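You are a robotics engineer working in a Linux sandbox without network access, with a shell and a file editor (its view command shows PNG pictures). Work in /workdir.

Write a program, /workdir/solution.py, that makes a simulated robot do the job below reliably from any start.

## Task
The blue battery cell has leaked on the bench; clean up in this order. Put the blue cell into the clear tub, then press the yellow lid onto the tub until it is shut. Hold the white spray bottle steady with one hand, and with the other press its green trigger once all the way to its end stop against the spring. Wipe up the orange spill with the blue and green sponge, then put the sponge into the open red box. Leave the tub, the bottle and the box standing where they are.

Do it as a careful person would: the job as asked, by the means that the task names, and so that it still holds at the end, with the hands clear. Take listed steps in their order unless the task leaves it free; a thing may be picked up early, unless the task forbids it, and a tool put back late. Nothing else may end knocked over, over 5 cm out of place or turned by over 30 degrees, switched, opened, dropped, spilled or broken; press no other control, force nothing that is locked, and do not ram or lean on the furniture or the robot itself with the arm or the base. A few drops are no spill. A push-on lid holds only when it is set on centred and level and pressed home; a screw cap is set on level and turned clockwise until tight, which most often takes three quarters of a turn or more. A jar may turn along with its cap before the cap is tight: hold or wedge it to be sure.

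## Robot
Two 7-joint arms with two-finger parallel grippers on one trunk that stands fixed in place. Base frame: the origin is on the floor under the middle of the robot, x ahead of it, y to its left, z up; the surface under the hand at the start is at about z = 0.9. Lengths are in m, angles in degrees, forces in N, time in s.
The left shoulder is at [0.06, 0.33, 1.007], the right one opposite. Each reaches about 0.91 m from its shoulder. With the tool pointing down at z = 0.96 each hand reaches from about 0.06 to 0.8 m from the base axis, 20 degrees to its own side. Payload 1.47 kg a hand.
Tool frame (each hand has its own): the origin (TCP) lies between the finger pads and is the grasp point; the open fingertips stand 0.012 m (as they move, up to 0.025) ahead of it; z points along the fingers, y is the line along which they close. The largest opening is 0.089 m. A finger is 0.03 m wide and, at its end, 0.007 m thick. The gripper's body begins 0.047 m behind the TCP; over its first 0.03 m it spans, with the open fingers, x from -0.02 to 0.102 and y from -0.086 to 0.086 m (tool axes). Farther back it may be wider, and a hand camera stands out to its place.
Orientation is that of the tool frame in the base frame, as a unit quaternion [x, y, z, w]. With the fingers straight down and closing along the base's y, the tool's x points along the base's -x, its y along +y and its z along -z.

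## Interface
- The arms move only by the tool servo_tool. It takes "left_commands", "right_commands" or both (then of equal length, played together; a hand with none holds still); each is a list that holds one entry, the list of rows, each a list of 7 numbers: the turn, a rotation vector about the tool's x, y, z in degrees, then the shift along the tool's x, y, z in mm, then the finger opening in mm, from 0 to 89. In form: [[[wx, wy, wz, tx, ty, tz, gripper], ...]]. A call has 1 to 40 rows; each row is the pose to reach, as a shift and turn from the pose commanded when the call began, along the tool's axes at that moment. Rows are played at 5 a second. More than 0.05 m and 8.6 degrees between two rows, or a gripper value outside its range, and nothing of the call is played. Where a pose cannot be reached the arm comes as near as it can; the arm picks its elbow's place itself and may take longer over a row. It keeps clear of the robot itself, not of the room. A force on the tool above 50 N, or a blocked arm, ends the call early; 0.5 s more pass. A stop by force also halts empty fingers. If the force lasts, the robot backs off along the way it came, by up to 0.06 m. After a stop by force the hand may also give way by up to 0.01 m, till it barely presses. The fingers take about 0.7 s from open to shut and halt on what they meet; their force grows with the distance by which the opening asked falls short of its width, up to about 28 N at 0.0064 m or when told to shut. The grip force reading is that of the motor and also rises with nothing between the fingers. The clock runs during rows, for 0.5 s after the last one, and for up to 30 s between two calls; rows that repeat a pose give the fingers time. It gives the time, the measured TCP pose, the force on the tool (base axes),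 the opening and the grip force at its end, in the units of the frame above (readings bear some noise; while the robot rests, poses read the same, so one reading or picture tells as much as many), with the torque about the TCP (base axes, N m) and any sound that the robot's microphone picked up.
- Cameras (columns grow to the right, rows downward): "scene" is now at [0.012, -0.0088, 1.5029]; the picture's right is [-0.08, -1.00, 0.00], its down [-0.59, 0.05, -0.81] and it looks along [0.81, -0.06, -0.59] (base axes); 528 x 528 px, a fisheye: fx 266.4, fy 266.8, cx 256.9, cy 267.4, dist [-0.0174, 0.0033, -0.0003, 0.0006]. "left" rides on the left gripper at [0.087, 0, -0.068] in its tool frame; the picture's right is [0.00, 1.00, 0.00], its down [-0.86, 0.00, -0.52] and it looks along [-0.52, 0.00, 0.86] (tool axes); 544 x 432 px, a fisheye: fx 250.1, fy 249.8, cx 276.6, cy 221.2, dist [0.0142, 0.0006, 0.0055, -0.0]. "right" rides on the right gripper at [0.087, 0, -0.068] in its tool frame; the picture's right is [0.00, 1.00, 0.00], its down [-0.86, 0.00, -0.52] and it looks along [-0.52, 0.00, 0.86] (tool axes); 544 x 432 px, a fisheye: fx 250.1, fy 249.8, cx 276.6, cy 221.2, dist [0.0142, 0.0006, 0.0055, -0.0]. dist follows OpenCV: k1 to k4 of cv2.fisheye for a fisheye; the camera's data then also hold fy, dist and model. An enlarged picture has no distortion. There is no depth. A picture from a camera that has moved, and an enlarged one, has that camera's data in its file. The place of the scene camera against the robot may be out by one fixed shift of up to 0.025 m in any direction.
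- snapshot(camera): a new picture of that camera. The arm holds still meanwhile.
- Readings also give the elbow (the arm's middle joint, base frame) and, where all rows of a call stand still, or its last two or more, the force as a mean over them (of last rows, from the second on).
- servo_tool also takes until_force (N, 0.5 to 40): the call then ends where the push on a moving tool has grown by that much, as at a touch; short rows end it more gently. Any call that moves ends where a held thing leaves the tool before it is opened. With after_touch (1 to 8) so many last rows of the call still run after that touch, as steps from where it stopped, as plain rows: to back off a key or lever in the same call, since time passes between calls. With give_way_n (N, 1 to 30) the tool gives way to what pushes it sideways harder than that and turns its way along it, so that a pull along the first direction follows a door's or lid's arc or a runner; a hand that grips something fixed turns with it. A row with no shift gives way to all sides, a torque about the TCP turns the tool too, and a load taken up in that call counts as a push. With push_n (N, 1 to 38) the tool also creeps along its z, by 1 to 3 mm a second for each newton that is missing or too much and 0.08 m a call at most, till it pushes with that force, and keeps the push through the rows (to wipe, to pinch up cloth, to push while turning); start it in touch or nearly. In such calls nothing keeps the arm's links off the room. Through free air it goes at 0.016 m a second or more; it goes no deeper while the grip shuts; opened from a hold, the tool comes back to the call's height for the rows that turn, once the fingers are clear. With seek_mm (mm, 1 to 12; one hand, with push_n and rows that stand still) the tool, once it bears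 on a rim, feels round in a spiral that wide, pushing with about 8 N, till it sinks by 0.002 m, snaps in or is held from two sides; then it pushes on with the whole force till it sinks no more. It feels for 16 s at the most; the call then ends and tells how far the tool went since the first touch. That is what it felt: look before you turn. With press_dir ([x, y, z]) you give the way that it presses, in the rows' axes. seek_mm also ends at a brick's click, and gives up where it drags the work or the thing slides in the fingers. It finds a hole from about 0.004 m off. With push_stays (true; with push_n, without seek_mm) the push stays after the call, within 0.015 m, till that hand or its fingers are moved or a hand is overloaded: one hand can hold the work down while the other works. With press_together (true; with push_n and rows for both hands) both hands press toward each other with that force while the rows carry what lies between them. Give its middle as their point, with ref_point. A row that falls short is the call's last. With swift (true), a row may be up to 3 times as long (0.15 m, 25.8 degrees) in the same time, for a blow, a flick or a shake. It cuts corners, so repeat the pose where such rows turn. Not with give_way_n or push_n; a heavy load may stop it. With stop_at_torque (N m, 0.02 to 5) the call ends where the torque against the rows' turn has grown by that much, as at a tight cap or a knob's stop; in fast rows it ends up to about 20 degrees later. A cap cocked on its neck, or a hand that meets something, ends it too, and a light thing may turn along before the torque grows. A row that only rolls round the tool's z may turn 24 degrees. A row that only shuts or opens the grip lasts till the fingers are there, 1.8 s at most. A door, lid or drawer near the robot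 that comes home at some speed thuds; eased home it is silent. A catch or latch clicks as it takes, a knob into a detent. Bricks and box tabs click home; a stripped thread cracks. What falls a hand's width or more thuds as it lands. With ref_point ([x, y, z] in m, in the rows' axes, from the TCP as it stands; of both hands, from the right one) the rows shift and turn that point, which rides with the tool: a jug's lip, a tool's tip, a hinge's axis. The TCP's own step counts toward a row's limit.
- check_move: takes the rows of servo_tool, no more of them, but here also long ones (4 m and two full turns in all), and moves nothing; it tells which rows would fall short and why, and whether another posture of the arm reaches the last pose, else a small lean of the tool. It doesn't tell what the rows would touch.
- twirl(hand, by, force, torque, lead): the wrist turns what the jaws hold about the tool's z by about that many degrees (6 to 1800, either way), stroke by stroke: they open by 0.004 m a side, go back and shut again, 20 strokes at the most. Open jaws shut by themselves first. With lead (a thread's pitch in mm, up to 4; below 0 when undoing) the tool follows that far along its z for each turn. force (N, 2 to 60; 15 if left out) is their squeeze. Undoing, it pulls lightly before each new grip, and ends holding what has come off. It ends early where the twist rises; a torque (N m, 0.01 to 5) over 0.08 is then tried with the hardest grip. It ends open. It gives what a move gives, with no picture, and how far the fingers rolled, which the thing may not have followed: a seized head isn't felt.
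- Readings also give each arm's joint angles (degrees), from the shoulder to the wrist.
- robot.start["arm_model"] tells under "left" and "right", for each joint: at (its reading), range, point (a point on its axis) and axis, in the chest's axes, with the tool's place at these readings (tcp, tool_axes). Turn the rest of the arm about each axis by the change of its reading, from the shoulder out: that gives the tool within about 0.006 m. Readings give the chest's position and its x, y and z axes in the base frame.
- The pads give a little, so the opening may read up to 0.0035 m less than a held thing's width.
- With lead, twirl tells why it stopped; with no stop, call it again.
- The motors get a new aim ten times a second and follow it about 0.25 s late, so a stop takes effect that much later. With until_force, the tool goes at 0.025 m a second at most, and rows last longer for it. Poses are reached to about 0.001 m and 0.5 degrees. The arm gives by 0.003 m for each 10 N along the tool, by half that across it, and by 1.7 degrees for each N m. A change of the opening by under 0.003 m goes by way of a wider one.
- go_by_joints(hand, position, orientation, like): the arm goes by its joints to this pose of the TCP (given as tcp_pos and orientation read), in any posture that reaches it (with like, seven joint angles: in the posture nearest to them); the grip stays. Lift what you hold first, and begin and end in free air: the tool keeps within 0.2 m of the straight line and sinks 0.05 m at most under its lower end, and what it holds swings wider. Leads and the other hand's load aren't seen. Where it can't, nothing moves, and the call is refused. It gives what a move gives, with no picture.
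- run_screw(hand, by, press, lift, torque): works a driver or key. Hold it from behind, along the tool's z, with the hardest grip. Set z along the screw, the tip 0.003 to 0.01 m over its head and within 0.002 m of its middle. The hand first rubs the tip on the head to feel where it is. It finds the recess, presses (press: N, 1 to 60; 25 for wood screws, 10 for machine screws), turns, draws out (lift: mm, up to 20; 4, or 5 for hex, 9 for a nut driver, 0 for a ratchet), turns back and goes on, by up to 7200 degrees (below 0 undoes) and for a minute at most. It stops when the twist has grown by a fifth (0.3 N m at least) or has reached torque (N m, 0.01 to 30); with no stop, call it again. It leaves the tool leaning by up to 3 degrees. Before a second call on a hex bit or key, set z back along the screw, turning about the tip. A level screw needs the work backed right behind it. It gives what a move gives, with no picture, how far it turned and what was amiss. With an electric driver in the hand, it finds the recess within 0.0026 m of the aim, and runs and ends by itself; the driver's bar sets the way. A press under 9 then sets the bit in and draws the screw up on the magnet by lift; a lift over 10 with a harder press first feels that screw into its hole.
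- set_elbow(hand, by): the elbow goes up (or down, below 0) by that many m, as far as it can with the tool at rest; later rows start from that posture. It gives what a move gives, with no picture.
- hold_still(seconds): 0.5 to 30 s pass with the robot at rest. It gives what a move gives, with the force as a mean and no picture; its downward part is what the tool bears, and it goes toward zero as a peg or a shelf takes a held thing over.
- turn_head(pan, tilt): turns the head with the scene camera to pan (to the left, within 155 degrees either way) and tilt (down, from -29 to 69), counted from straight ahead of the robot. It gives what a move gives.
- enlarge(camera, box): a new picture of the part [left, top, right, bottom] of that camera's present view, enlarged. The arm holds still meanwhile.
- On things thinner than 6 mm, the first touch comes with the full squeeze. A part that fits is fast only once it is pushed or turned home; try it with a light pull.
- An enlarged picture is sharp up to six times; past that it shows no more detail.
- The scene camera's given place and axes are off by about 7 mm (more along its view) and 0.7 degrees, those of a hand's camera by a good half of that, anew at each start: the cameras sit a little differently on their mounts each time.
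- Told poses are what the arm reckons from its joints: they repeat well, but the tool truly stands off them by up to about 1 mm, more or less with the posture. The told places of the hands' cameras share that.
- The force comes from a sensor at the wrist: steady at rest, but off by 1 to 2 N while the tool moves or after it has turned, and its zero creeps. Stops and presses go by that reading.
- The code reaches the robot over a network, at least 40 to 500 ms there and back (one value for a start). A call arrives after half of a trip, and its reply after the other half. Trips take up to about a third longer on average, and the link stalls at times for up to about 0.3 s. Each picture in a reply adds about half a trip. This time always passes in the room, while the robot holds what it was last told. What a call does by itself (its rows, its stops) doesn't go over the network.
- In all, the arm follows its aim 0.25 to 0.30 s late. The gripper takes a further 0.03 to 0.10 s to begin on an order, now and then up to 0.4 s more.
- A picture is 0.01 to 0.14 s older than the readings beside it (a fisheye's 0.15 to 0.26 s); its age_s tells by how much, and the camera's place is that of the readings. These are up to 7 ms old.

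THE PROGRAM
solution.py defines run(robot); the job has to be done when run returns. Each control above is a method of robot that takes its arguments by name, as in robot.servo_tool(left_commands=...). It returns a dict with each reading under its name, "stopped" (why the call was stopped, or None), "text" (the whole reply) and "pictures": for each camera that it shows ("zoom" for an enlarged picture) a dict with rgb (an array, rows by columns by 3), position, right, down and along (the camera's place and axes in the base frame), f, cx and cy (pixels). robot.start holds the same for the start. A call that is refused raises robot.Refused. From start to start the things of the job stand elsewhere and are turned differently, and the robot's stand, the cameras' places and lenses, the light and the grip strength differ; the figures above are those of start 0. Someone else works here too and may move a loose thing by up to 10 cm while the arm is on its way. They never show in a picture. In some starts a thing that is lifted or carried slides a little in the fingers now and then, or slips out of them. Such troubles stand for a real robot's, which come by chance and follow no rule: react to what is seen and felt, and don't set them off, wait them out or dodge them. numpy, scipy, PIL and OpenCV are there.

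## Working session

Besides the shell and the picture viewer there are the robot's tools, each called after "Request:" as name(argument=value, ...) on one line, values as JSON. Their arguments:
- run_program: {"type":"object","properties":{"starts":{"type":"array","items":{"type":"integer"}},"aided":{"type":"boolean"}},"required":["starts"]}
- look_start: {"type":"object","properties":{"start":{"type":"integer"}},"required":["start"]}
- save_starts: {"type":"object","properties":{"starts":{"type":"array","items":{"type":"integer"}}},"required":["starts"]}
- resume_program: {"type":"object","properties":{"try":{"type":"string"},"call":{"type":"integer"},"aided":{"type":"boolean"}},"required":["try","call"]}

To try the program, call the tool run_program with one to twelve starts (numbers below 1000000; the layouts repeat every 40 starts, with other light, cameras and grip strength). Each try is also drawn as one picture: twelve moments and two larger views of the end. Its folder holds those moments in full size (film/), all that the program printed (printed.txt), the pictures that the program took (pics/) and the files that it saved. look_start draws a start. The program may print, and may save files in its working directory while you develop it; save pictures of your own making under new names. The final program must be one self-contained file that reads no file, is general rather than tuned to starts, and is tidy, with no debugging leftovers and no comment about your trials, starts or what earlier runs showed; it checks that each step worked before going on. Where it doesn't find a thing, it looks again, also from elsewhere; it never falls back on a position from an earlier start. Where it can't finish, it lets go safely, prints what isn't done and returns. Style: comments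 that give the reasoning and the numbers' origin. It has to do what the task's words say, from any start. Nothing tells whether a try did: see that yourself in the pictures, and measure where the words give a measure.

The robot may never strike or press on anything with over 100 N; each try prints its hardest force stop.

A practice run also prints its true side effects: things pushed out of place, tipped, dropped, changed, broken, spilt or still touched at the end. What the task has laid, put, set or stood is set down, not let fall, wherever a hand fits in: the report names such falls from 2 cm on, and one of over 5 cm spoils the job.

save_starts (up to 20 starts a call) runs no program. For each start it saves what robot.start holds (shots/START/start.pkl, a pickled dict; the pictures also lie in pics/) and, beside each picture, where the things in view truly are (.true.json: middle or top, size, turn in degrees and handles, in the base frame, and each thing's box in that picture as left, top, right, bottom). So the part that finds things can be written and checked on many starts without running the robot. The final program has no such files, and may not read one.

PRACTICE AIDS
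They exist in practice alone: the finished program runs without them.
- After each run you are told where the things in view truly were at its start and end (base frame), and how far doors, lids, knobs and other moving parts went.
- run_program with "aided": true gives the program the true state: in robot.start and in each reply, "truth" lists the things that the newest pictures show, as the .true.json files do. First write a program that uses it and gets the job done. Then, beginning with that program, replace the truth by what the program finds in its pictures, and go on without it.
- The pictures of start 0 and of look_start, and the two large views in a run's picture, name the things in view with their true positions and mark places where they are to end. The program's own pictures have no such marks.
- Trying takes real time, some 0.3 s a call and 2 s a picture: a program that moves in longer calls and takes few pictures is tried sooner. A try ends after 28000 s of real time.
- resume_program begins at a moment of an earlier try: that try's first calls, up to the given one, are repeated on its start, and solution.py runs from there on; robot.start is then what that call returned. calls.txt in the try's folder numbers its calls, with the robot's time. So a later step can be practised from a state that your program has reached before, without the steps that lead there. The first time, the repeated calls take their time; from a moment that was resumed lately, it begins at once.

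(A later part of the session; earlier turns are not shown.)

```bash
cd /workdir; cat src/p00_head.py src/p10_geom.py src/p20_world.py
```

```text
"""Clean up after a leaked battery cell: tub the cell, shut the tub, spray, wipe, bin the sponge."""
import copy

import cv2
import numpy as np
from scipy import ndimage
from scipy.optimize import least_squares
from scipy.sparse.csgraph import dijkstra
from scipy.spatial.transform import Rotation


class Trouble(Exception):
    """A step did not go as planned; the message says what was seen or felt."""


class Refusal(Trouble):
    """The robot refused a call, and nothing moved."""


# ---------------------------------------------------------------- geometry

UP = np.array([0.0, 0.0, 1.0])
HANDS = ("left", "right")
OTHER = {"left": "right", "right": "left"}


def unit(v):
    v = np.asarray(v, float)
    return v / np.linalg.norm(v, axis=-1, keepdims=True)


def heading(az):
    """Level unit vector at an azimuth in degrees."""
    a = np.radians(az)
    return np.stack([np.cos(a), np.sin(a), 0.0 * a], -1)


def azimuth(v):
    v = np.asarray(v, float)
    return np.degrees(np.arctan2(v[..., 1], v[..., 0]))


def wrap(deg, period=360.0):
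    return (deg + period / 2) % period - period / 2


def at_height(p, z):
    return np.array([p[0], p[1], z])


def turn(axis, deg):
    """Rotation matrices about axis 0, 1 or 2, for one angle or an array of them."""
    a = np.radians(np.asarray(deg, float))
    i, j = (axis + 1) % 3, (axis + 2) % 3
    R = np.zeros(a.shape + (3, 3))
    R[..., axis, axis] = 1
    R[..., i, i] = R[..., j, j] = np.cos(a)
    R[..., j, i] = np.sin(a)
    R[..., i, j] = -np.sin(a)
    return R


def tool(az, tilt=0.0, roll=0.0):
    """Tool axes with the fingers leaning from straight down toward az. At roll 0 they close
    level and the camera hangs on the near, lower side; at roll 180 it rides on top."""
    return turn(2, az) @ turn(1, 180.0 - np.asarray(tilt, float)) @ turn(2, roll)


def apply(R, v):
    return np.einsum("...ij,...j->...i", R, v)


def grid(*axes):
    """Every combination of the given values, as one flat array per axis."""
    return [g.ravel() for g in np.meshgrid(*[np.asarray(a, float) for a in axes], indexing="ij")]


# ---------------------------------------------------------------- the arms

# The fingertips swing on 55 mm links: 12 mm ahead of the TCP when open, 25 mm at most.
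def tip_ahead(opening):
    return -0.030 + np.sqrt(0.055 ** 2 - (opening / 2 - 0.009) ** 2)


class Arm:
    """Kinematics of one arm, taken from the robot's own arm model. Joint angles are in degrees.
    Joints 1, 3, 5 and 7 roll about the stretched arm, joints 2, 4 and 6 bend it."""

    def __init__(self, model, chest):
        points, axes = np.array(model["point"]), unit(model["axis"])
        tcp = np.array(model["tcp"])
        for i, angle in enumerate(model["at"]):      # undo the readings: the arm stands straight up
            R = Rotation.from_rotvec(-angle * axes[i], degrees=True).as_matrix()
            points[i + 1:] = (points[i + 1:] - points[i]) @ R.T + points[i]
            axes[i + 1:] = axes[i + 1:] @ R.T
            tcp = R @ (tcp - points[i]) + points[i]
        self.shoulder = points[0] + chest
        self.sign = np.sign(axes.sum(1))
        self.upper, self.fore = points[3] - points[0], points[5] - points[3]
        self.wrist = tcp - points[5]
        self.low, self.high = np.array(model["range"]).T

    def frames(self, q):
        """Places and axes of the upper arm, the forearm, the wrist and the tool."""
        q = np.asarray(q, float) * self.sign
        R3 = turn(2, q[..., 0]) @ turn(1, q[..., 1]) @ turn(2, q[..., 2])
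        elbow = self.shoulder + R3 @ self.upper
        R4 = R3 @ turn(1, q[..., 3])
        wrist = elbow + R4 @ self.fore
        R6 = R4 @ turn(2, q[..., 4]) @ turn(1, q[..., 5])
        return [(self.shoulder + 0 * elbow, R3), (elbow, R4), (wrist, R6),
                (wrist + R6 @ self.wrist, R6 @ turn(2, q[..., 6] + 180))]

    def pose(self, q):
        return self.frames(q)[3]

    def solve(self, p, R, q7, bend, flip):
        """Joint angles (NaN where there are none) for TCP poses. Joint 7 fixes the elbow's
        place; bend and flip (+1 or -1) pick the branch at the wrist and at the shoulder."""
        R6 = R @ turn(2, -self.sign[6] * q7 - 180)
        reach = p - R6 @ self.wrist - self.shoulder
        a, b = np.linalg.norm(self.upper), np.linalg.norm(self.fore)
        straight = np.arctan2(self.upper[0], self.upper[2]) - np.arctan2(self.fore[0], self.fore[2])
        with np.errstate(invalid="ignore"):
            q4 = np.degrees(straight + np.arccos(((reach ** 2).sum(-1) - a * a - b * b) / (2 * a * b)))
            v4 = turn(1, -q4) @ self.upper + self.fore
            v6 = apply(np.swapaxes(R6, -1, -2), reach)
            q6 = np.degrees(bend * np.arccos(v4[..., 2] / np.hypot(v6[..., 0], v6[..., 2]))
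                            - np.arctan2(v6[..., 0], v6[..., 2]))
        q5 = azimuth(v4) - azimuth(apply(turn(1, q6), v6))
        R3 = R6 @ turn(1, -q6) @ turn(2, -q5) @ turn(1, -q4)
        q1 = np.degrees(np.arctan2(flip * R3[..., 1, 2], flip * R3[..., 0, 2]))
        q2 = flip * np.degrees(np.arccos(np.clip(R3[..., 2, 2], -1, 1)))
        q3 = np.degrees(np.arctan2(flip * R3[..., 2, 1], -flip * R3[..., 2, 0]))
        q = np.stack([q1, q2, q3, q4, q5, q6, self.sign[6] * q7 + 0 * q1], -1) * self.sign
        return wrap(q - 90.0 * (np.arange(7) == 3)) + 90.0 * (np.arange(7) == 3)

    def spare_reach(self, p, R):
        """How much farther the wrist could go, with joint 7 turned to the best, before the arm is nearly straight."""
        line = p - self.wrist[2] * R[..., 2] - self.shoulder
        along = (line * R[..., 2]).sum(-1)
        beside = np.linalg.norm(np.cross(line, R[..., 2]), axis=-1) - abs(self.wrist[0])
        return np.linalg.norm(self.upper) + np.linalg.norm(self.fore) - 0.007 - np.hypot(along, beside)

    def slack(self, q):
        """Degrees left to the nearest joint end; -1 where there is no solution."""
        return np.nan_to_num(np.minimum(q - self.low, self.high - q).min(-1), nan=-1.0)

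    def follow(self, q, p, R):
        """The postures that least joint motion takes from q to the nearby poses p, R, as the
        servo does, and the miss in m (a radian counts as 0.3 m)."""
        q = np.array(q, float)
        for step in range(7):
            f = self.frames(q)
            miss = np.concatenate([p - f[3][0], 0.3 * Rotation.from_matrix(
                R @ np.swapaxes(f[3][1], -1, -2)).as_rotvec()], -1)
            if step == 6 or np.abs(miss).max() < 2e-4:
                return q, np.linalg.norm(miss, axis=-1)
            axes = np.stack([UP + 0 * f[0][0], turn(2, q[..., 0] * self.sign[0])[..., 1], f[0][1][..., 2],
                             f[1][1][..., 1], f[1][1][..., 2], f[2][1][..., 1], f[2][1][..., 2]], -2)
            axes = axes * self.sign[:, None]
            arms = f[3][0][..., None, :] - np.stack([f[i][0] for i in (0, 0, 0, 1, 2, 2, 3)], -2)
            J = np.concatenate([np.cross(axes, arms), 0.3 * axes], -1)
            gram = np.swapaxes(J, -1, -2) @ J + 2e-5 * np.eye(6)
            q += np.clip(np.degrees((J @ np.linalg.solve(gram, miss[..., None]))[..., 0]), -20, 20)

# ---------------------------------------------------------------- room for the arms

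def hand_spheres(opening):
    """Spheres (x, y, z, radius) that cover the hand, in tool axes, the finger plates first. The
    body and the camera get 5 mm to spare; the fingers and the block on the body's back get none,
    since they have to come close to things."""
    tip, y = tip_ahead(opening), opening / 2
    knuckle = np.arcsin((y - 0.009) / 0.055) + 0.49      # its corner swings 28 degrees outside the link
    plates = [(0.0115, y + 0.0035, tip - 0.0035, 0.0035), (0.0105, y + 0.0045, tip - 0.018, 0.005),
              (0.0105, y + 0.0045, tip - 0.033, 0.005)]
    links = [(0.010, y + 0.010, tip - 0.048, 0.008), (0.006, y + 0.019, tip - 0.064, 0.011)]
    sides = [(0, y + 0.009, tip - 0.036, 0.007), (0, 0.035 + 0.044 * np.sin(knuckle), 0.044 * np.cos(knuckle) - 0.091, 0.014),
             (0, 0.046, -0.074, 0.018), (0, 0.030, -0.070, 0.027), (0, 0.021, -0.103, 0.038),
             (-0.044, 0.007, -0.091, 0.018), (-0.044, 0.007, -0.107, 0.018)]
    middle = [(0, 0, -0.070, 0.027), (0, 0, -0.140, 0.049), (0, 0, -0.185, 0.052),
              (0.092, 0, -0.079, 0.026), (0.062, 0, -0.106, 0.016)]
    return np.array([(a * x, b * y, z, r) for x, y, z, r in plates + links for a in (1, -1) for b in (1, -1)]
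                    + [(x, b * y, z, r) for x, y, z, r in sides for b in (1, -1)] + middle)


# Spheres round the upper arm, the forearm and the wrist, fitted to their outlines plus 1 cm.
LINK_SPHERES = [np.array([(0, 0, 0.10, 0.11), (0, 0, 0.20, 0.07)]),
                np.array([(0, 0, 0, 0.095), (-0.04, 0, 0.06, 0.095), (-0.0775, 0, 0.13, 0.07),
                          (-0.0775, 0, 0.20, 0.06), (-0.0775, 0, 0.27, 0.07)]),
                np.array([(0, 0, 0, 0.072), (-0.076, 0, -0.003, 0.068)])]
NO_LOAD = np.zeros((0, 4))


def placed(spheres, p, R):
    """Spheres given in a frame, as (..., n, 4) in the base frame."""
    centres = p[..., None, :] + spheres[:, :3] @ np.swapaxes(R, -1, -2)
    return np.concatenate([centres, np.broadcast_to(spheres[:, 3:], centres.shape[:-1] + (1,))], -1)


def gap(a, b):
    """Least distance between two sets of spheres."""
    p, q = a[..., :3], b[..., :3]
    square = (p * p).sum(-1)[..., :, None] + (q * q).sum(-1)[..., None, :] - 2 * p @ np.swapaxes(q, -1, -2)
    return (np.sqrt(np.abs(square)) - a[..., :, None, 3] - b[..., None, :, 3]).min((-1, -2))


class Solid:
    """A block with rounded upright edges (so also a cylinder); with a wall it is a tube."""

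    def __init__(self, centre, axes, half, corner=0.0, wall=0.0):
        self.centre, self.axes, self.half = np.asarray(centre, float), axes, np.asarray(half, float)
        self.corner, self.wall = corner, wall

    def distance(self, P):
        q = np.abs((P - self.centre) @ self.axes) - self.half
        x, y, z = q[..., 0] + self.corner, q[..., 1] + self.corner, q[..., 2]
        side = np.hypot(np.maximum(x, 0), np.maximum(y, 0)) + np.minimum(np.maximum(x, y), 0) - self.corner
        if self.wall:
            side = np.abs(side + self.wall / 2) - self.wall / 2
        return np.hypot(np.maximum(side, 0), np.maximum(z, 0)) + np.minimum(np.maximum(side, z), 0)

    def moved(self, p, R=np.eye(3)):
        return Solid(p + R @ self.centre, R @ self.axes, self.half, self.corner, self.wall)

    def outline(self):
        """Points round the lower and the upper face."""
        way = heading(np.arange(7.5, 360, 15) if self.corner else np.arange(45, 360, 90))
        rim = np.sign(way) * (self.half - self.corner) + self.corner * way
        return self.centre + np.vstack([rim - self.half[2] * UP, rim + self.half[2] * UP]) @ self.axes.T


def block(x, y, z, corner=0.0, wall=0.0):
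    """A solid from its extents; a single number stands for that much to either side."""
    low, high = np.array([(-e, e) if np.isscalar(e) else e for e in (x, y, z)]).T
    return Solid((low + high) / 2, np.eye(3), (high - low) / 2, corner, wall)


def drum(radius, z, wall=0.0):
    return block(radius, radius, z, radius, wall)


class Planner:
    """Finds postures and ways that keep clear of the named obstacles and of the robot itself."""

    def __init__(self, rig):
        self.rig = rig
        self.obstacles = {}
        self.random = np.random.default_rng(0)
        # The head's pole, the unseen room behind, the plate that carries the arms, and their feet.
        self.trunk = [drum(0.045, (0, 1.6)), block((-2, -0.32), 2, (0, 3)), block(0.16, 0.45, (0, 0.76))]
        self.trunk += [drum(0.07, (-1, 0.05)).moved(arm.shoulder) for arm in rig.arms.values()]

    def room(self, spheres, skip=(), more=()):
        """Least distance from the spheres to the obstacles."""
        solids = [s for name, group in self.obstacles.items() if name not in skip for s in group]
        sets = spheres.reshape(-1, *spheres.shape[-2:])
        middle = sets[..., :3].mean(1)
        size = (np.linalg.norm(sets[..., :3] - middle[:, None], axis=-1) + sets[..., 3]).max(1)
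        room = np.ones(len(sets))
        for solid in solids + list(more):
            d = solid.distance(middle) - size      # beyond 5 cm this bound will do
            near = d < np.minimum(room, 0.05)
            d[near] = (solid.distance(sets[near, :, :3]) - sets[near, :, 3]).min(1)
            room = np.minimum(room, d)
        return room.reshape(spheres.shape[:-2])

    def body(self, hand, q, opening, load=NO_LOAD):
        """Spheres of the three links and of the hand with its load."""
        frames = self.rig.arms[hand].frames(q)
        return ([placed(s, *f) for s, f in zip(LINK_SPHERES, frames)]
                + [placed(np.vstack([hand_spheres(opening), load]), *frames[3])])

    def standing(self, hand):
        """Spheres of an arm as it stands now."""
        return np.concatenate(self.body(hand, self.rig.joints(hand), self.rig.opening[hand]))

    def apart(self, hand, a, b):
        """How far any part of an arm stands in one posture from its place in another."""
        spheres = np.concatenate(self.body(hand, np.array([a, b]), 0.0), -2)
        return np.linalg.norm(spheres[0] - spheres[1], axis=-1).max()

    def hand_room(self, p, R, opening, load=NO_LOAD, skip=(), other=None):
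        """Room round a hand; skip names what its fingers and its load may touch."""
        own = hand_spheres(opening)
        near, rest = placed(np.vstack([own[:12], load]), p, R), placed(own[12:], p, R)
        d = np.minimum(self.room(near, skip, self.trunk), self.room(rest, (), self.trunk))
        return d if other is None else np.minimum(d, gap(np.concatenate([near, rest], -2), other))

    def arm_room(self, hand, q, other):
        upper, fore, wrist, fist = self.body(hand, q, 0.089)
        fist = fist[..., -13:, :]
        links = np.concatenate([fore, wrist], -2)
        d = np.minimum(self.room(upper[..., 1:, :], (), self.trunk[:1]), self.room(links, (), self.trunk))
        if other is not None:
            d = np.minimum(d, gap(np.concatenate([upper, links], -2), other))
        # The spheres are generous, so the arm may come 15 mm into its own.
        folded = np.minimum(gap(np.concatenate([wrist, fist], -2), upper), gap(fist, fore[..., :4, :]))
        return np.minimum(d, folded + 0.015)

    def postures(self, hand, p, R):
        """All postures, 12 degrees of joint 7 apart, for each of the poses: pose index, angles."""
        q7, bend, flip = grid(np.arange(-162, 163, 12), (-1, 1), (-1, 1))
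        arm = self.rig.arms[hand]
        q = arm.solve(p[:, None], R[:, None], q7, bend, flip)
        index, branch = np.nonzero(arm.slack(q) > 6)
        return index, q[index, branch]

    def strain(self, hand, q, room):
        """How awkward a posture is: little room, a joint near its end, a straight or low elbow, a
        wrist that is straight or bent the unusual way."""
        arm = self.rig.arms[hand]
        return (np.maximum(0, 1 - room / 0.04) ** 2 + np.maximum(0, 1 - arm.slack(q) / 30) ** 2
                + np.maximum(0, 1 - (q[..., 3] - 23) / 25) ** 2 + np.clip(1 - q[..., 5] / 35, 0, 1.2)
                + 6 * np.maximum(0, 1.18 - arm.frames(q)[1][0][..., 2]))

    def reach(self, hand, poses, opening, cost=0.0, load=NO_LOAD, skip=(), other="standing", keep=4, tries=250):
        """Picks among candidates, each a short run of straight moves. poses lists the run's
        (places, axes), the hardest to reach first. Gives (cost, candidate, postures along the
        run) for the best few."""
        arm = self.rig.arms[hand]
        other = self.standing(OTHER[hand]) if isinstance(other, str) else other
        count = max(max(np.size(p) // 3, np.size(R) // 9) for p, R in poses)
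        poses = [(np.broadcast_to(p, (count, 3)), np.broadcast_to(R, (count, 3, 3))) for p, R in poses]
        cost = np.broadcast_to(cost, count).astype(float)
        alive, room = np.nonzero(np.isfinite(cost))[0], np.ones(count)
        between = [(p + s * (q - p), R) for (p, R), (q, _) in zip(poses, poses[1:])
                   for s in np.linspace(0, 1, min(int(np.linalg.norm(q - p, axis=1).max() / 0.025), 5) + 2)[1:-1]]
        for p, R in poses + between:
            alive = alive[arm.spare_reach(p[alive], R[alive]) > -0.005]
            room[alive] = np.minimum(room[alive], self.hand_room(p[alive], R[alive], opening, load, skip, other))
            alive = alive[room[alive] > 0]
        cost += np.maximum(0, 1 - room / 0.02) ** 2
        alive = alive[np.argsort(cost[alive], kind="stable")]
        found = []
        for chunk in np.split(alive, range(tries, len(alive), tries)):
            if len(chunk) and (len(found) < keep or cost[chunk[0]] < found[0][0] - 0.6):
                found += self._runs(hand, [(p[chunk], R[chunk]) for p, R in poses], cost[chunk], chunk, other, keep)
                found.sort(key=lambda f: f[0])
        return found[:keep]

    def _runs(self, hand, poses, cost, names, other, keep):
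        arm = self.rig.arms[hand]
        index, q = self.postures(hand, *poses[0])
        if not len(q):
            return []
        room = self.arm_room(hand, q, other)
        travel = np.linalg.norm(q - self.rig.joints(hand), axis=-1) / 500
        rank = np.where(room > 0, cost[index] + travel + self.strain(hand, q, room), np.inf)
        best = np.argsort(rank)[:400 + 4 * keep]
        best = best[np.isfinite(rank[best])]
        index, q, travel = index[best], q[best], travel[best]
        worst, run = self.strain(hand, q, room[best]), [q]
        for (p0, R0), (p1, R1) in zip(poses, poses[1:]):
            if not len(q):
                return []
            steps = int(np.linalg.norm(p1 - p0, axis=-1).max() / 0.06) + 1
            swing = Rotation.from_matrix(np.swapaxes(R0[index], -1, -2) @ R1[index]).as_rotvec()
            for s in np.arange(1, steps + 1) / steps:
                before = q
                q, miss = arm.follow(q, (p0 + s * (p1 - p0))[index], R0[index] @ Rotation.from_rotvec(s * swing).as_matrix())
                room = self.arm_room(hand, q, other)
                fine = (miss < 5e-4) & (room > 0) & (arm.slack(q) > 4) & (np.abs(q - before).max(-1) < 45)
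                worst = np.where(fine, np.maximum(worst, self.strain(hand, q, room)), np.inf)
            run.append(q)
        total, found = cost[index] + travel + worst, {}
        for i in np.argsort(total):
            if np.isfinite(total[i]) and len(found) < keep:      # one posture of each kind per candidate
                kind = (index[i], *(q[i, [0, 4, 5]] // (120, 180, 180)))
                found.setdefault(kind, (total[i], names[index[i]], [q[i] for q in run]))
        return list(found.values())

    def way(self, hand, goal, load, bench, hubs):
        """Postures between which the joints can go straight to the goal: the shortest way through
        the hubs and random postures, each leg checked only when it is wanted. None if there is no
        way. A load stays over the bench if it can, since what falls to the floor is out of reach."""
        arm, opening = self.rig.arms[hand], self.rig.opening[hand]
        other = self.standing(OTHER[hand])

        def room(q):
            p, R = arm.pose(q)
            d = np.minimum(self.hand_room(p, R, opening, load, (), other), self.arm_room(hand, q, other))
            return np.minimum(d, bench.inside(p + R @ load[:, :3].mean(0)) / 3) if len(load) and bench and margin > 0.01 else d

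        def passable(a, b):
            q = np.linspace(nodes[a], nodes[b], int(np.abs(nodes[a] - nodes[b]).max() / 2.5) + 3)
            p = arm.pose(q)[0]
            wanted = np.minimum(ends[0] + 0.1 * np.linalg.norm(p - tips[0], axis=1),
                                ends[1] + 0.1 * np.linalg.norm(p - tips[1], axis=1)) - 0.003
            return bool(np.all(room(q) > np.minimum(wanted, margin)))

        nodes, margin = np.array([self.rig.joints(hand), goal]), 0.02
        ends, tips = room(nodes), arm.pose(nodes)[0]
        if passable(0, 1):
            return [goal]
        for spread, margin in ((15, 0.02), (35, 0.015), (60, 0.008)):
            # Raised and drawn-back copies of both ends are the likeliest stops; the rest is random.
            p, R = arm.pose(nodes[:2])
            shifts = [0.06 * UP, 0.14 * UP, 0.25 * UP, -0.07 * R[:, :, 2], 0.1 * (UP - R[:, :, 2])]
            eased = np.vstack([arm.follow(nodes[:2], p + shift, R)[0] for shift in shifts] + hubs)
            pairs = eased[self.random.integers(len(eased), size=(2, 400))]
            share = self.random.random((400, 1))
            extra = np.vstack([eased, share * pairs[0] + (1 - share) * pairs[1] + self.random.normal(0, spread, (400, 7))])
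            extra = extra[(arm.slack(extra) > 5) & (room(extra) > margin) & (arm.frames(extra)[1][0][:, 2] > 1.1)]
            nodes = np.vstack([nodes[:2], extra[:130]])
            length = np.linalg.norm((nodes[:, None] - nodes) * [1, 1, 1, 1, 0.6, 0.6, 0.4], axis=-1) + 25
            checked = set()
            for _ in range(350):
                total, before = dijkstra(length, indices=0, return_predecessors=True)
                if not np.isfinite(total[1]):
                    break
                chain = [1]
                while chain[0] != 0:
                    chain.insert(0, before[chain[0]])
                for a, b in zip(chain, chain[1:]):
                    if (a, b) not in checked and not passable(a, b):
                        length[a, b] = length[b, a] = 0      # no edge
                        break
                    checked.add((a, b))
                else:
                    return list(nodes[chain[1:]])
        return None
```

```bash
cd /workdir; cat src/p30_rig.py src/p40_things.py src/p45_bench.py src/p50_view.py src/p52_find.py
```

```text
# ---------------------------------------------------------------- driving the robot

class Rig:
    """The robot's controls, in base-frame poses, with the latest readings."""

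    def __init__(self, robot):
        self.robot, self.state = robot, robot.start
        chest = np.array(robot.start["chest position"])
        self.arms = {h: Arm(robot.start["arm_model"][h], chest) for h in HANDS}
        self.opening = {h: min(0.089, robot.start[h + "_grip_width"]) for h in HANDS}
        self.aim = {h: self.pose(h) for h in HANDS}      # rows count from the commanded pose

    def call(self, name, **arguments):
        try:
            reply = getattr(self.robot, name)(**arguments)
        except self.robot.Refused as refusal:
            raise Refusal(f"{name} was refused: {refusal}") from None
        if "left_tcp_pos" in reply:
            self.state = reply
        return reply

    def pose(self, hand):
        return (np.array(self.state[hand + "_tcp_pos"]),
                Rotation.from_quat(self.state[hand + "_orientation"]).as_matrix())

    def joints(self, hand):
        return np.array(self.state[hand + "_joint angles"])

    def force(self, hand):
        return np.array(self.state[hand + "_force"])

    def width(self, hand):
        return self.state[hand + "_grip_width"]

    def rows(self, poses, **options):
        """Plays up to 40 poses (place, axes, opening) per hand; tells why the call was stopped, if it was."""
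        for hand, run in poses.items():
            p0, R0 = self.aim[hand]
            options[hand + "_commands"] = [[[*Rotation.from_matrix(R0.T @ R).as_rotvec(degrees=True).tolist(),
                                             *(1000 * R0.T @ (p - p0)).tolist(), float(np.clip(1000 * g, 0, 89))] for p, R, g in run]]
        reply = self.call("servo_tool", **options)
        for hand, run in poses.items():
            self.opening[hand] = run[-1][2]
            # After a stop or a row that fell short the robot counts from where the hand is.
            self.aim[hand] = self.pose(hand) if reply["stopped"] or "out of reach" in reply["text"] else run[-1][:2]
        return reply["stopped"]

    def glide(self, hand, *stops, opening=None, speed=0.15, rest=0, **options):
        """Straight moves through places or (place, axes), at five rows a second."""
        p0, R0 = self.aim[hand]
        opening = self.opening[hand] if opening is None else opening
        poses = []
        for stop in stops:
            p1, R1 = stop if isinstance(stop, tuple) else (stop, R0)
            swing = Rotation.from_matrix(R0.T @ R1).as_rotvec()
            n = int(max(np.linalg.norm(p1 - p0) * 5 / speed, np.degrees(np.linalg.norm(swing)) / 7)) + 1
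            poses += [(p0 + s * (p1 - p0), R0 @ Rotation.from_rotvec(s * swing).as_matrix(), opening)
                      for s in np.arange(1, n + 1) / n]
            p0, R0 = p1, R1
        poses += [(p0, R0, opening)] * rest
        for first in range(0, len(poses), 40):
            stopped = self.rows({hand: poses[first:first + 40]}, **options)
            if stopped:
                return stopped
        return None

    def move(self, hand, *stops, **options):
        """A glide that is expected to meet nothing."""
        stopped = self.glide(hand, *stops, **options)
        if stopped:
            raise Trouble(stopped)

    def fingers(self, hand, opening):
        """Sets the opening and waits for the fingers; gives the width that they came to."""
        self.rows({hand: [(*self.aim[hand], opening)]})
        return self.width(hand)

    def settle(self, hand, q):
        """Takes up a nearby posture that leaves the tool where it is, if the robot will."""
        p, R = self.arms[hand].pose(q)
        try:
            stopped = self.call("go_by_joints", hand=hand, position=p.tolist(), like=q.tolist(),
                                orientation=Rotation.from_matrix(R).as_quat().tolist())["stopped"]
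        except Refusal:
            return
        self.aim[hand] = self.pose(hand)
        if stopped:
            raise Trouble(stopped)

# ---------------------------------------------------------------- the things

BENCH = 0.9                 # height of the bench top, as given with the task
LID_RADIUS, LID_HEIGHT = 0.053, 0.0095
TUB_RADIUS, TUB_HEIGHT = 0.049, 0.082
SHUT_HEIGHT = 0.086         # the lid's top when it is home
SPONGE_HALF = np.array([0.048, 0.033, 0.016])
FLOOR = 0.003               # thickness of the tub's and the box's floor
BOX_HINGE = np.array([0.0, 0.053, 0.062]), turn(0, 75)      # its lid stands open by 105 degrees

# Coloured parts of each thing in its own axes, measured on the things. The cell and the sponge,
# which may come to lie another way up, count from their middle, the others from their foot.
# The bottle counts from under its neck, with x toward the trigger.
PARTS = {
    "cell": [("blue", drum(0.009, 0.032))] + [("metal", drum(0.009, (z - 0.0003, z + 0.0003))) for z in (-0.0323, 0.0323)],
    "tub": [("clear", drum(TUB_RADIUS, (0, TUB_HEIGHT), wall=0.003))],
    "lid": [("yellow", drum(LID_RADIUS, (0, LID_HEIGHT)))],
    "sponge": [("blue", block(0.047, 0.032, (-0.016, 0.007), 0.008)), ("green", block(0.047, 0.032, (0.007, 0.016), 0.008))],
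    "box": [("red", block(0.075, 0.050, (0, 0.060), wall=0.003)),
            ("red", block(0.077, (0, 0.104), (-0.004, 0)).moved(*BOX_HINGE)),
            ("metal", block(0.040, (0.050, 0.100), (-0.030, -0.004)).moved(*BOX_HINGE))],
    "bottle": [("label", block(0.051, 0.029, (0, 0.115), 0.024)), ("white", block(0.041, 0.026, (0.115, 0.145), 0.022)),
               ("white", block(0.027, 0.020, (0.145, 0.170), 0.019)), ("white", drum(0.014, (0.170, 0.208))),
               ("green", drum(0.016, (0.208, 0.228))), ("green", drum(0.0105, (0.228, 0.240))),
               ("white", block((-0.041, 0.046), 0.012, (0.240, 0.271))), ("white", block((-0.041, -0.02), 0.012, (0.228, 0.240))),
               ("green", block((0.046, 0.060), 0.008, (0.251, 0.268))), ("green", block((0.037, 0.046), 0.007, (0.197, 0.245)))],
}


def balls(xs, ys, zs, radius):
    return np.column_stack([*grid(xs, ys, zs), np.full(len(xs) * len(ys) * len(zs), radius)])


def ring(radius, z=0.0, count=72):
    return radius * heading(np.arange(count) * 360 / count) + z * UP


# Spheres that fill the things. A squeezed sponge spreads at its ends, so its corners get 2 mm more.
FILLING = {
    "bottle": np.vstack([balls([-0.022, 0.022], [0], [0.03, 0.07, 0.11], 0.03), balls([0], [0], [0.145], 0.03),
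                         balls([0], [0], [0.185, 0.215], 0.016), balls([-0.026, 0, 0.026, 0.045], [0], [0.255], 0.016)]),
    "cell": balls([0], [0], np.linspace(-0.024, 0.024, 4), 0.0095),
    "lid": np.column_stack([np.vstack([ring(0.048, 0.005, 24), ring(0.025, 0.005, 8)]), np.full(32, 0.005)]),
    "sponge": np.vstack([balls([-0.032, 0, 0.032], [-0.017, 0.017], [0], 0.016),
                         balls([-0.043, 0.043], [-0.028, 0, 0.028], [-0.011, 0.011], 0.005)]),
}


class Thing:
    """A thing of the job at a place, with its axes."""

    def __init__(self, name, p, R):
        self.name, self.p, self.R = name, np.asarray(p, float), R
        self.views = []      # the close looks that it was placed by

    def parts(self):
        return [(colour, solid.moved(self.p, self.R)) for colour, solid in PARTS[self.name]]

    def solids(self):
        return [solid for _, solid in self.parts()]

    def filling(self, spare=0.0):
        return placed(FILLING[self.name], self.p, self.R) + (0, 0, 0, spare)

    def middle(self):
        return self.p + {"bottle": 0.22, "tub": TUB_HEIGHT, "box": 0.06}.get(self.name, 0.0) * UP

    def turned(self, yaw):
        """The thing's axes after turns about the vertical."""
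        return turn(2, yaw) @ self.R


class Bench:
    """The bench top: a rectangle with its middle, its axes and its half sides."""

    def __init__(self, middle, yaw, half):
        self.p, self.R, self.half = at_height(middle, BENCH), turn(2, yaw), np.asarray(half, float)

    def inside(self, P):
        """How far points lie within the nearest edge."""
        return (self.half - np.abs((P - self.p) @ self.R)[..., :2]).min(-1)

    def edge_spots(self, inset, p):
        """Spots along all edges, that far inside and every 4 cm from those nearest to p, and the
        azimuth that leads inward from each."""
        spots, inward = [], []
        for axis, side in ((0, -1), (0, 1), (1, -1), (1, 1)):
            out, length = side * self.R[:, axis], self.half[1 - axis] - 0.08
            for t in np.arange(((p - self.p) @ self.R[:, 1 - axis] + length) % 0.04 - length, length, 0.04):
                spots.append(self.p + (self.half[axis] - inset) * out + t * self.R[:, 1 - axis])
                inward.append(azimuth(-out))
        return np.array(spots), np.array(inward)

    def outward(self, p):
        """The way to the edge that is nearest to p."""
        local = ((p - self.p) @ self.R)[:2]
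        axis = (self.half - np.abs(local)).argmin()
        return np.sign(local[axis]) * self.R[:, axis]

    def solids(self):
        """The top, 4 cm thick, and the frame and drawers under it, which stand 2 cm back."""
        x, y = self.half
        return [solid.moved(self.p, self.R) for solid in (block(x, y, (-0.04, 0)), block(x - 0.02, y, (-BENCH, -0.04)))]

# ---------------------------------------------------------------- pictures

# Hue, its tolerance (degrees) and half the saturation of each colour, with the bench made grey.
# The tolerances shut out the lime cells in the tray and the teal of the analyser.
COLOURS = {"red": (2, 13, 0.35), "orange": (28, 10, 0.24), "yellow": (52, 13, 0.25),
           "green": (128, 26, 0.20), "blue": (218, 12, 0.24)}


def sight_spheres(opening):
    """Spheres that cover all that a hand hides; its camera is left out."""
    spheres = hand_spheres(opening)[:-2]
    return np.vstack([spheres, spheres[:20] * (0, 1, 1, 1)]) + (0, 0, 0, 0.006)


class View:
    """A hand camera's picture: where points show in it, and its layers. These are the brightness,
    how much each pixel has of each colour, and "free", which is 0 where the picture tells nothing."""

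    def __init__(self, picture, tool_pose, mount):
        self.tool = tool_pose
        self.p = np.array(picture["position"]) + tool_pose[1] @ mount
        self.R = np.column_stack([picture["right"], picture["down"], picture["along"]])
        self.focal, self.centre = np.array([picture["f"], picture["fy"]]), np.array([picture["cx"], picture["cy"]])
        self.bulge = [*picture["dist"][::-1], 1.0]
        # Most of what a camera sees here is grey, so the median tint is the camera's own.
        rgb = picture["rgb"].astype(np.float32)
        plain = rgb[(rgb.min(-1) > 50) & (rgb.max(-1) < 250)]
        rgb /= (np.median(plain / plain.mean(-1, keepdims=True), 0) * np.percentile(plain.mean(-1), 60)).astype(np.float32)
        hue, saturation, value = cv2.split(cv2.cvtColor(rgb, cv2.COLOR_RGB2HSV))
        # The hue of black is noise, and that of overexposed white is the tint's opposite.
        saturation *= np.clip(value / 0.3, 0, 1) * np.clip((250 - picture["rgb"].min(-1).astype(np.float32)) / 40, 0, 1)
        self.layers = {name: np.clip((wide - np.abs(wrap(hue - middle))) / 5 + 0.5, 0, 1) * np.clip(1.5 * saturation / half - 1, 0, 1)
                       for name, (middle, wide, half) in COLOURS.items()}
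        grey = rgb.mean(-1)
        slope = np.hypot(*np.gradient(blur(grey, 1)))      # an edge is what stands out from the grain
        self.layers.update(grey=grey, tint=saturation, edge=slope ** 2 / (slope ** 2 + 4 * np.median(slope[value > 0.5]) ** 2))
        self.layers["free"] = np.ones_like(grey)

    def without(self, *spheres):
        """This view less what the spheres hide, and less the lens's rim beyond 60 degrees."""
        spheres, (rows, columns) = np.vstack([NO_LOAD, *spheres]), self.layers["free"].shape
        rays = self.rays(np.dstack(np.meshgrid(np.arange(1.5, columns, 4), np.arange(1.5, rows, 4))))
        toward = spheres[:, :3] - self.p
        blocked = rays @ toward.T > np.sqrt(np.maximum((toward ** 2).sum(-1) - spheres[:, 3] ** 2, 0))
        free = ~blocked.any(-1) & (rays @ self.R[:, 2] > 0.5)
        view = copy.copy(self)
        view.layers = dict(self.layers, free=np.minimum(self.layers["free"], cv2.resize(free.astype(np.float32), (columns, rows))))
        return view

    def project(self, P):
        d = (P - self.p) @ self.R
        aside = np.hypot(d[..., 0], d[..., 1]) + 1e-9
        angle = np.arctan2(aside, d[..., 2])
        return self.centre + self.focal * d[..., :2] * (angle * np.polyval(self.bulge, angle ** 2) / aside)[..., None]

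    def rays(self, pixels):
        xy = (pixels - self.centre) / self.focal
        angle = bent = np.linalg.norm(xy, axis=-1, keepdims=True) + 1e-9
        for _ in range(4):
            angle = bent / np.polyval(self.bulge, angle ** 2)
        return np.concatenate([xy * np.sin(angle) / bent, np.cos(angle)], -1) @ self.R.T

    def sample(self, P, *names):
        """Layers at a sheet of points, (rows, columns, 3); 0 beyond the picture."""
        where = self.project(P).astype(np.float32)
        return [cv2.remap(self.layers[name], where, None, cv2.INTER_LINEAR) for name in names]

    def blobs(self, colour):
        """Downward lines of sight to the largest patches of a colour."""
        _, _, stats, centres = cv2.connectedComponentsWithStats((self.layers[colour] * self.layers["free"] > 0.5).astype(np.uint8))
        order = 1 + np.argsort(-stats[1:, cv2.CC_STAT_AREA])[:25]
        rays = self.rays(centres[order[stats[order, cv2.CC_STAT_AREA] > 10]])
        return rays[rays[:, 2] < -0.1]


def sheet(middle, half, step):
    """A level square of points, x along its rows' index and y along its columns'."""
    ticks = np.arange(-round(half / step), round(half / step) + 1) * step
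    return middle + np.dstack([*np.meshgrid(ticks, ticks, indexing="ij"), np.zeros((len(ticks),) * 2)])


def blur(image, sigma):
    return cv2.GaussianBlur(image, (0, 0), sigma)


def climb(score, start, steps):
    """The best point near the start, by grids of seven points a side with these steps."""
    best = np.array(start, float)
    for step in steps:
        near = best + np.column_stack(grid(*[np.arange(-3, 4)] * len(best))) * step
        best = near[score(near).argmax()]
    return best


# Edges that outline an open finger for its camera, in mm of tool axes: both ends and the way outward.
FINGER_EDGES = [((14.5, 47, 11), (14.5, 52, 11), (0, 0, 1)), ((14.5, 52.5, 9), (14.5, 52.5, -3), (0, 1, 0)),
                ((11, 44.5, 10), (-11, 44.5, 10), (0, -1, 0)), ((-14, 44.5, 7), (-14, 44.5, -17), (0, -1, 0))]


def mount_error(views):
    """How far a hand's camera truly stands from its given place, in tool axes: the shift that puts
    the outline of the open fingers where its views show it. The brightest of all views has the
    black fingers against a bright ground."""
    p, R = views[0].tool
    views[0].layers["bright"] = blur(np.minimum(np.max([view.layers["grey"] for view in views], 0), 0.9), 1)
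    edges = [(np.linspace(a, b, 6) * (1, side, 1), np.tile(out, (6, 1)) * (1, side, 1)) for a, b, out in FINGER_EDGES for side in (1, -1)]
    points, out = (np.vstack(column) / 1000 for column in zip(*edges))

    def contrast(shifts):
        outside, inside = (views[0].sample(p + (points + side * out - shifts[:, None]) @ R.T, "bright")[0] for side in (1, -1))
        return (outside - inside).mean(1)

    return climb(contrast, np.zeros(3), (0.003, 0.001, 0.0005, 0.0002))

# ---------------------------------------------------------------- finding the coloured things

PATCH = 112                         # side of the small pictures in which things are fitted
ON_BENCH, ANY_WAY = [0, 1, 5], [0, 1, 2, 3, 4, 5]     # what may vary: shifts along x, y, z, turns about them


def coloured(thing):
    """The middle of the thing's coloured parts and the radius that they fill."""
    points = np.vstack([solid.outline() for colour, solid in thing.parts() if colour in COLOURS])
    middle = (points.min(0) + points.max(0)) / 2
    return middle, np.linalg.norm(points - middle, axis=1).max()


class Patch:
    """The surroundings of a thing in one view, as a pinhole camera aimed at it would show them."""

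    def __init__(self, view, thing):
        middle, radius = coloured(thing)
        self.p, ahead = view.p, unit(middle - view.p)
        right = unit(np.cross(view.R[:, 1], ahead))
        self.R = np.column_stack([right, np.cross(ahead, right), ahead])
        spread = np.tan(np.arcsin(min(0.85, (1.15 * radius + 0.02) / np.linalg.norm(middle - view.p))))
        self.focal = PATCH / 2 / spread
        self.detail = view.focal[0] / self.focal      # true pixels per pixel of the patch
        ticks = (np.arange(PATCH) - PATCH / 2) / self.focal
        self.colours = sorted({colour for colour, _ in PARTS[thing.name] if colour in COLOURS})
        self.free, red, *layers = view.sample(view.p + np.dstack([*np.meshgrid(ticks, ticks), np.ones((PATCH, PATCH))]) @ self.R.T,
                                              "free", "red", *self.colours)
        if thing.name != "box":      # its open lid may hide the thing
            self.free *= 1 - cv2.dilate(red, np.ones((3, 3)))
        self.seen = np.array(layers) * self.free

    def paint(self, parts):
        """What the layers would be, given the parts' colours, solids and outlines; far parts are painted first."""
        canvas = np.zeros((2 * PATCH, 2 * PATCH), np.uint8)
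        for colour, _, outline in sorted(parts, key=lambda part: -part[1].distance(self.p)):
            d = (outline - self.p) @ self.R
            corners = 2 * (d[:, :2] / np.maximum(d[:, 2:], 0.02) * self.focal + PATCH / 2) + 0.5
            cv2.fillConvexPoly(canvas, cv2.convexHull((16 * corners).round().astype(np.int32)),
                               self.colours.index(colour) + 1 if colour in self.colours else 0, shift=4)
        return self.free * [cv2.resize((canvas == i + 1).astype(np.float32), (PATCH, PATCH)) for i in range(len(self.colours))]


def painted(thing, patches):
    parts = [(colour, solid, solid.outline()) for colour, solid in thing.parts()]
    return [patch.paint(parts) for patch in patches]


def patches_of(thing, views):
    """Patches of the views that have the thing within their 62 degrees, or nearly."""
    return [Patch(view, thing) for view in views if unit(thing.middle() - view.p) @ view.R[:, 2] > 0.4]


def match(thing, views):
    """How well the thing, so placed, agrees with the views, from 0 to 1: the overlap of its colours
    with those seen in and closely round it. A thing that hardly shows gets little."""
    patches = patches_of(thing, views)
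    both = either = 0.0
    for patch, drawn in zip(patches, painted(thing, patches)):
        near = blur(drawn.max(0), 3) > 0.05
        both += patch.detail * np.minimum(drawn, patch.seen).sum()
        either += patch.detail * (np.maximum(drawn, patch.seen) * near).sum()
    return both / (either + 20 * len(views) ** 0.5)


def fit(thing, views, freedom, blurs=(5, 3, 2, 1, 1), axes=np.eye(3)):
    """Moves the thing, within its freedom along and about the axes, till it looks as in the views:
    Gauss-Newton steps on ever less blurred pictures. What the views leave open stays as it was."""
    patches = [patch for patch in patches_of(thing, views) if patch.free.any()]
    size = coloured(thing)[1]

    def moved(by):
        step = np.zeros(6)
        step[freedom] = by
        return Thing(thing.name, thing.p + axes @ step[:3], Rotation.from_rotvec(axes @ step[3:] / size).as_matrix() @ thing.R)

    for sigma in blurs if patches else ():
        nudge = 0.012 * size * (1 + sigma)
        drawn, *nudged = (painted(moved(by), patches) for by in np.vstack([np.zeros(len(freedom)), nudge * np.eye(len(freedom))]))
        normal, pull = 20 / size ** 2 * np.eye(len(freedom)), 0.0
        for i, patch in enumerate(patches):
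            for c, seen in enumerate(patch.seen):
                slopes = np.array([blur(other[i][c] - drawn[i][c], sigma).ravel() for other in nudged]) / nudge
                miss = blur(seen - drawn[i][c], sigma).ravel()
                normal, pull = normal + patch.detail * slopes @ slopes.T, pull + patch.detail * slopes @ miss
        thing = moved(np.clip(np.linalg.solve(normal, pull), -0.3 * size, 0.3 * size))
    return thing


def resting(name):
    """The ways a thing can lie: the height of its origin over the bench, its axes, and how likely
    that way is. The first is the usual one."""
    def turns(R, period):
        return turn(2, np.arange(0, period, 30)) @ R

    ways = {"lid": [(0, [np.eye(3)]), (SHUT_HEIGHT - LID_HEIGHT, [np.eye(3)])],
            "cell": [(0.0325, [np.eye(3)]), (0.009, turns(turn(1, 90), 180))],
            "sponge": [(0.016, turns(np.eye(3), 180)), (0.016, turns(turn(0, 180), 180)),
                       (0.033, turns(turn(0, 90), 360)), (0.048, turns(turn(1, 90), 360))]}
    return [(z, R, 0.9 if i else 1.0) for i, (z, axes) in enumerate(ways.get(name, [(0, turns(np.eye(3), 360))])) for R in axes]


def freedom_of(thing):
    return [0, 1] if thing.name == "lid" or thing.name == "cell" and standing(thing) else ON_BENCH


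def search(name, views, prior):
    """Tries the thing, lying in every way, with each of its parts on each patch of that part's
    colour. prior(places) tells how likely places are. Gives the best fit and its match."""
    colours, centres = zip(*[(colour, solid.centre) for colour, solid in PARTS[name] if colour in COLOURS])
    z, axes, usual = (np.array(column) for column in zip(*resting(name)))
    offsets = np.array(centres) @ np.swapaxes(axes, 1, 2)
    guesses = {}
    for view in views:
        for colour in set(colours):
            way, part = (index.astype(int) for index in grid(range(len(z)), np.nonzero(np.array(colours) == colour)[0]))
            for ray in view.blobs(colour):
                places = view.p + ray * ((BENCH + z[way] + offsets[way, part, 2] - view.p[2]) / ray[2])[:, None] - offsets[way, part]
                weight = prior(places) * usual[way]
                # A quick vote first: in how many views do the parts' middles fall on their colours?
                votes = weight * sum(other.sample((places + offsets[way, k])[None], colours[k])[0][0]
                                     for k in range(len(colours)) for other in views)
                for i in np.argsort(-votes)[:16]:
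                    if votes[i] > 0:
                        guesses.setdefault((*(places[i] / 0.012).round(), way[i]), (Thing(name, places[i], axes[way[i]]), weight[i]))
    for keep, blurs in ((8, (7, 5, 3)), (3, (5, 3, 2, 1, 1)), (1, ())):
        likely = sorted(guesses.values(), key=lambda guess: -match(guess[0], views) * guess[1])[:keep]
        guesses = {i: (fit(thing, views, freedom_of(thing), blurs), weight) for i, (thing, weight) in enumerate(likely)}
    return (guesses[0][0], match(guesses[0][0], views)) if guesses else (None, 0.0)
```

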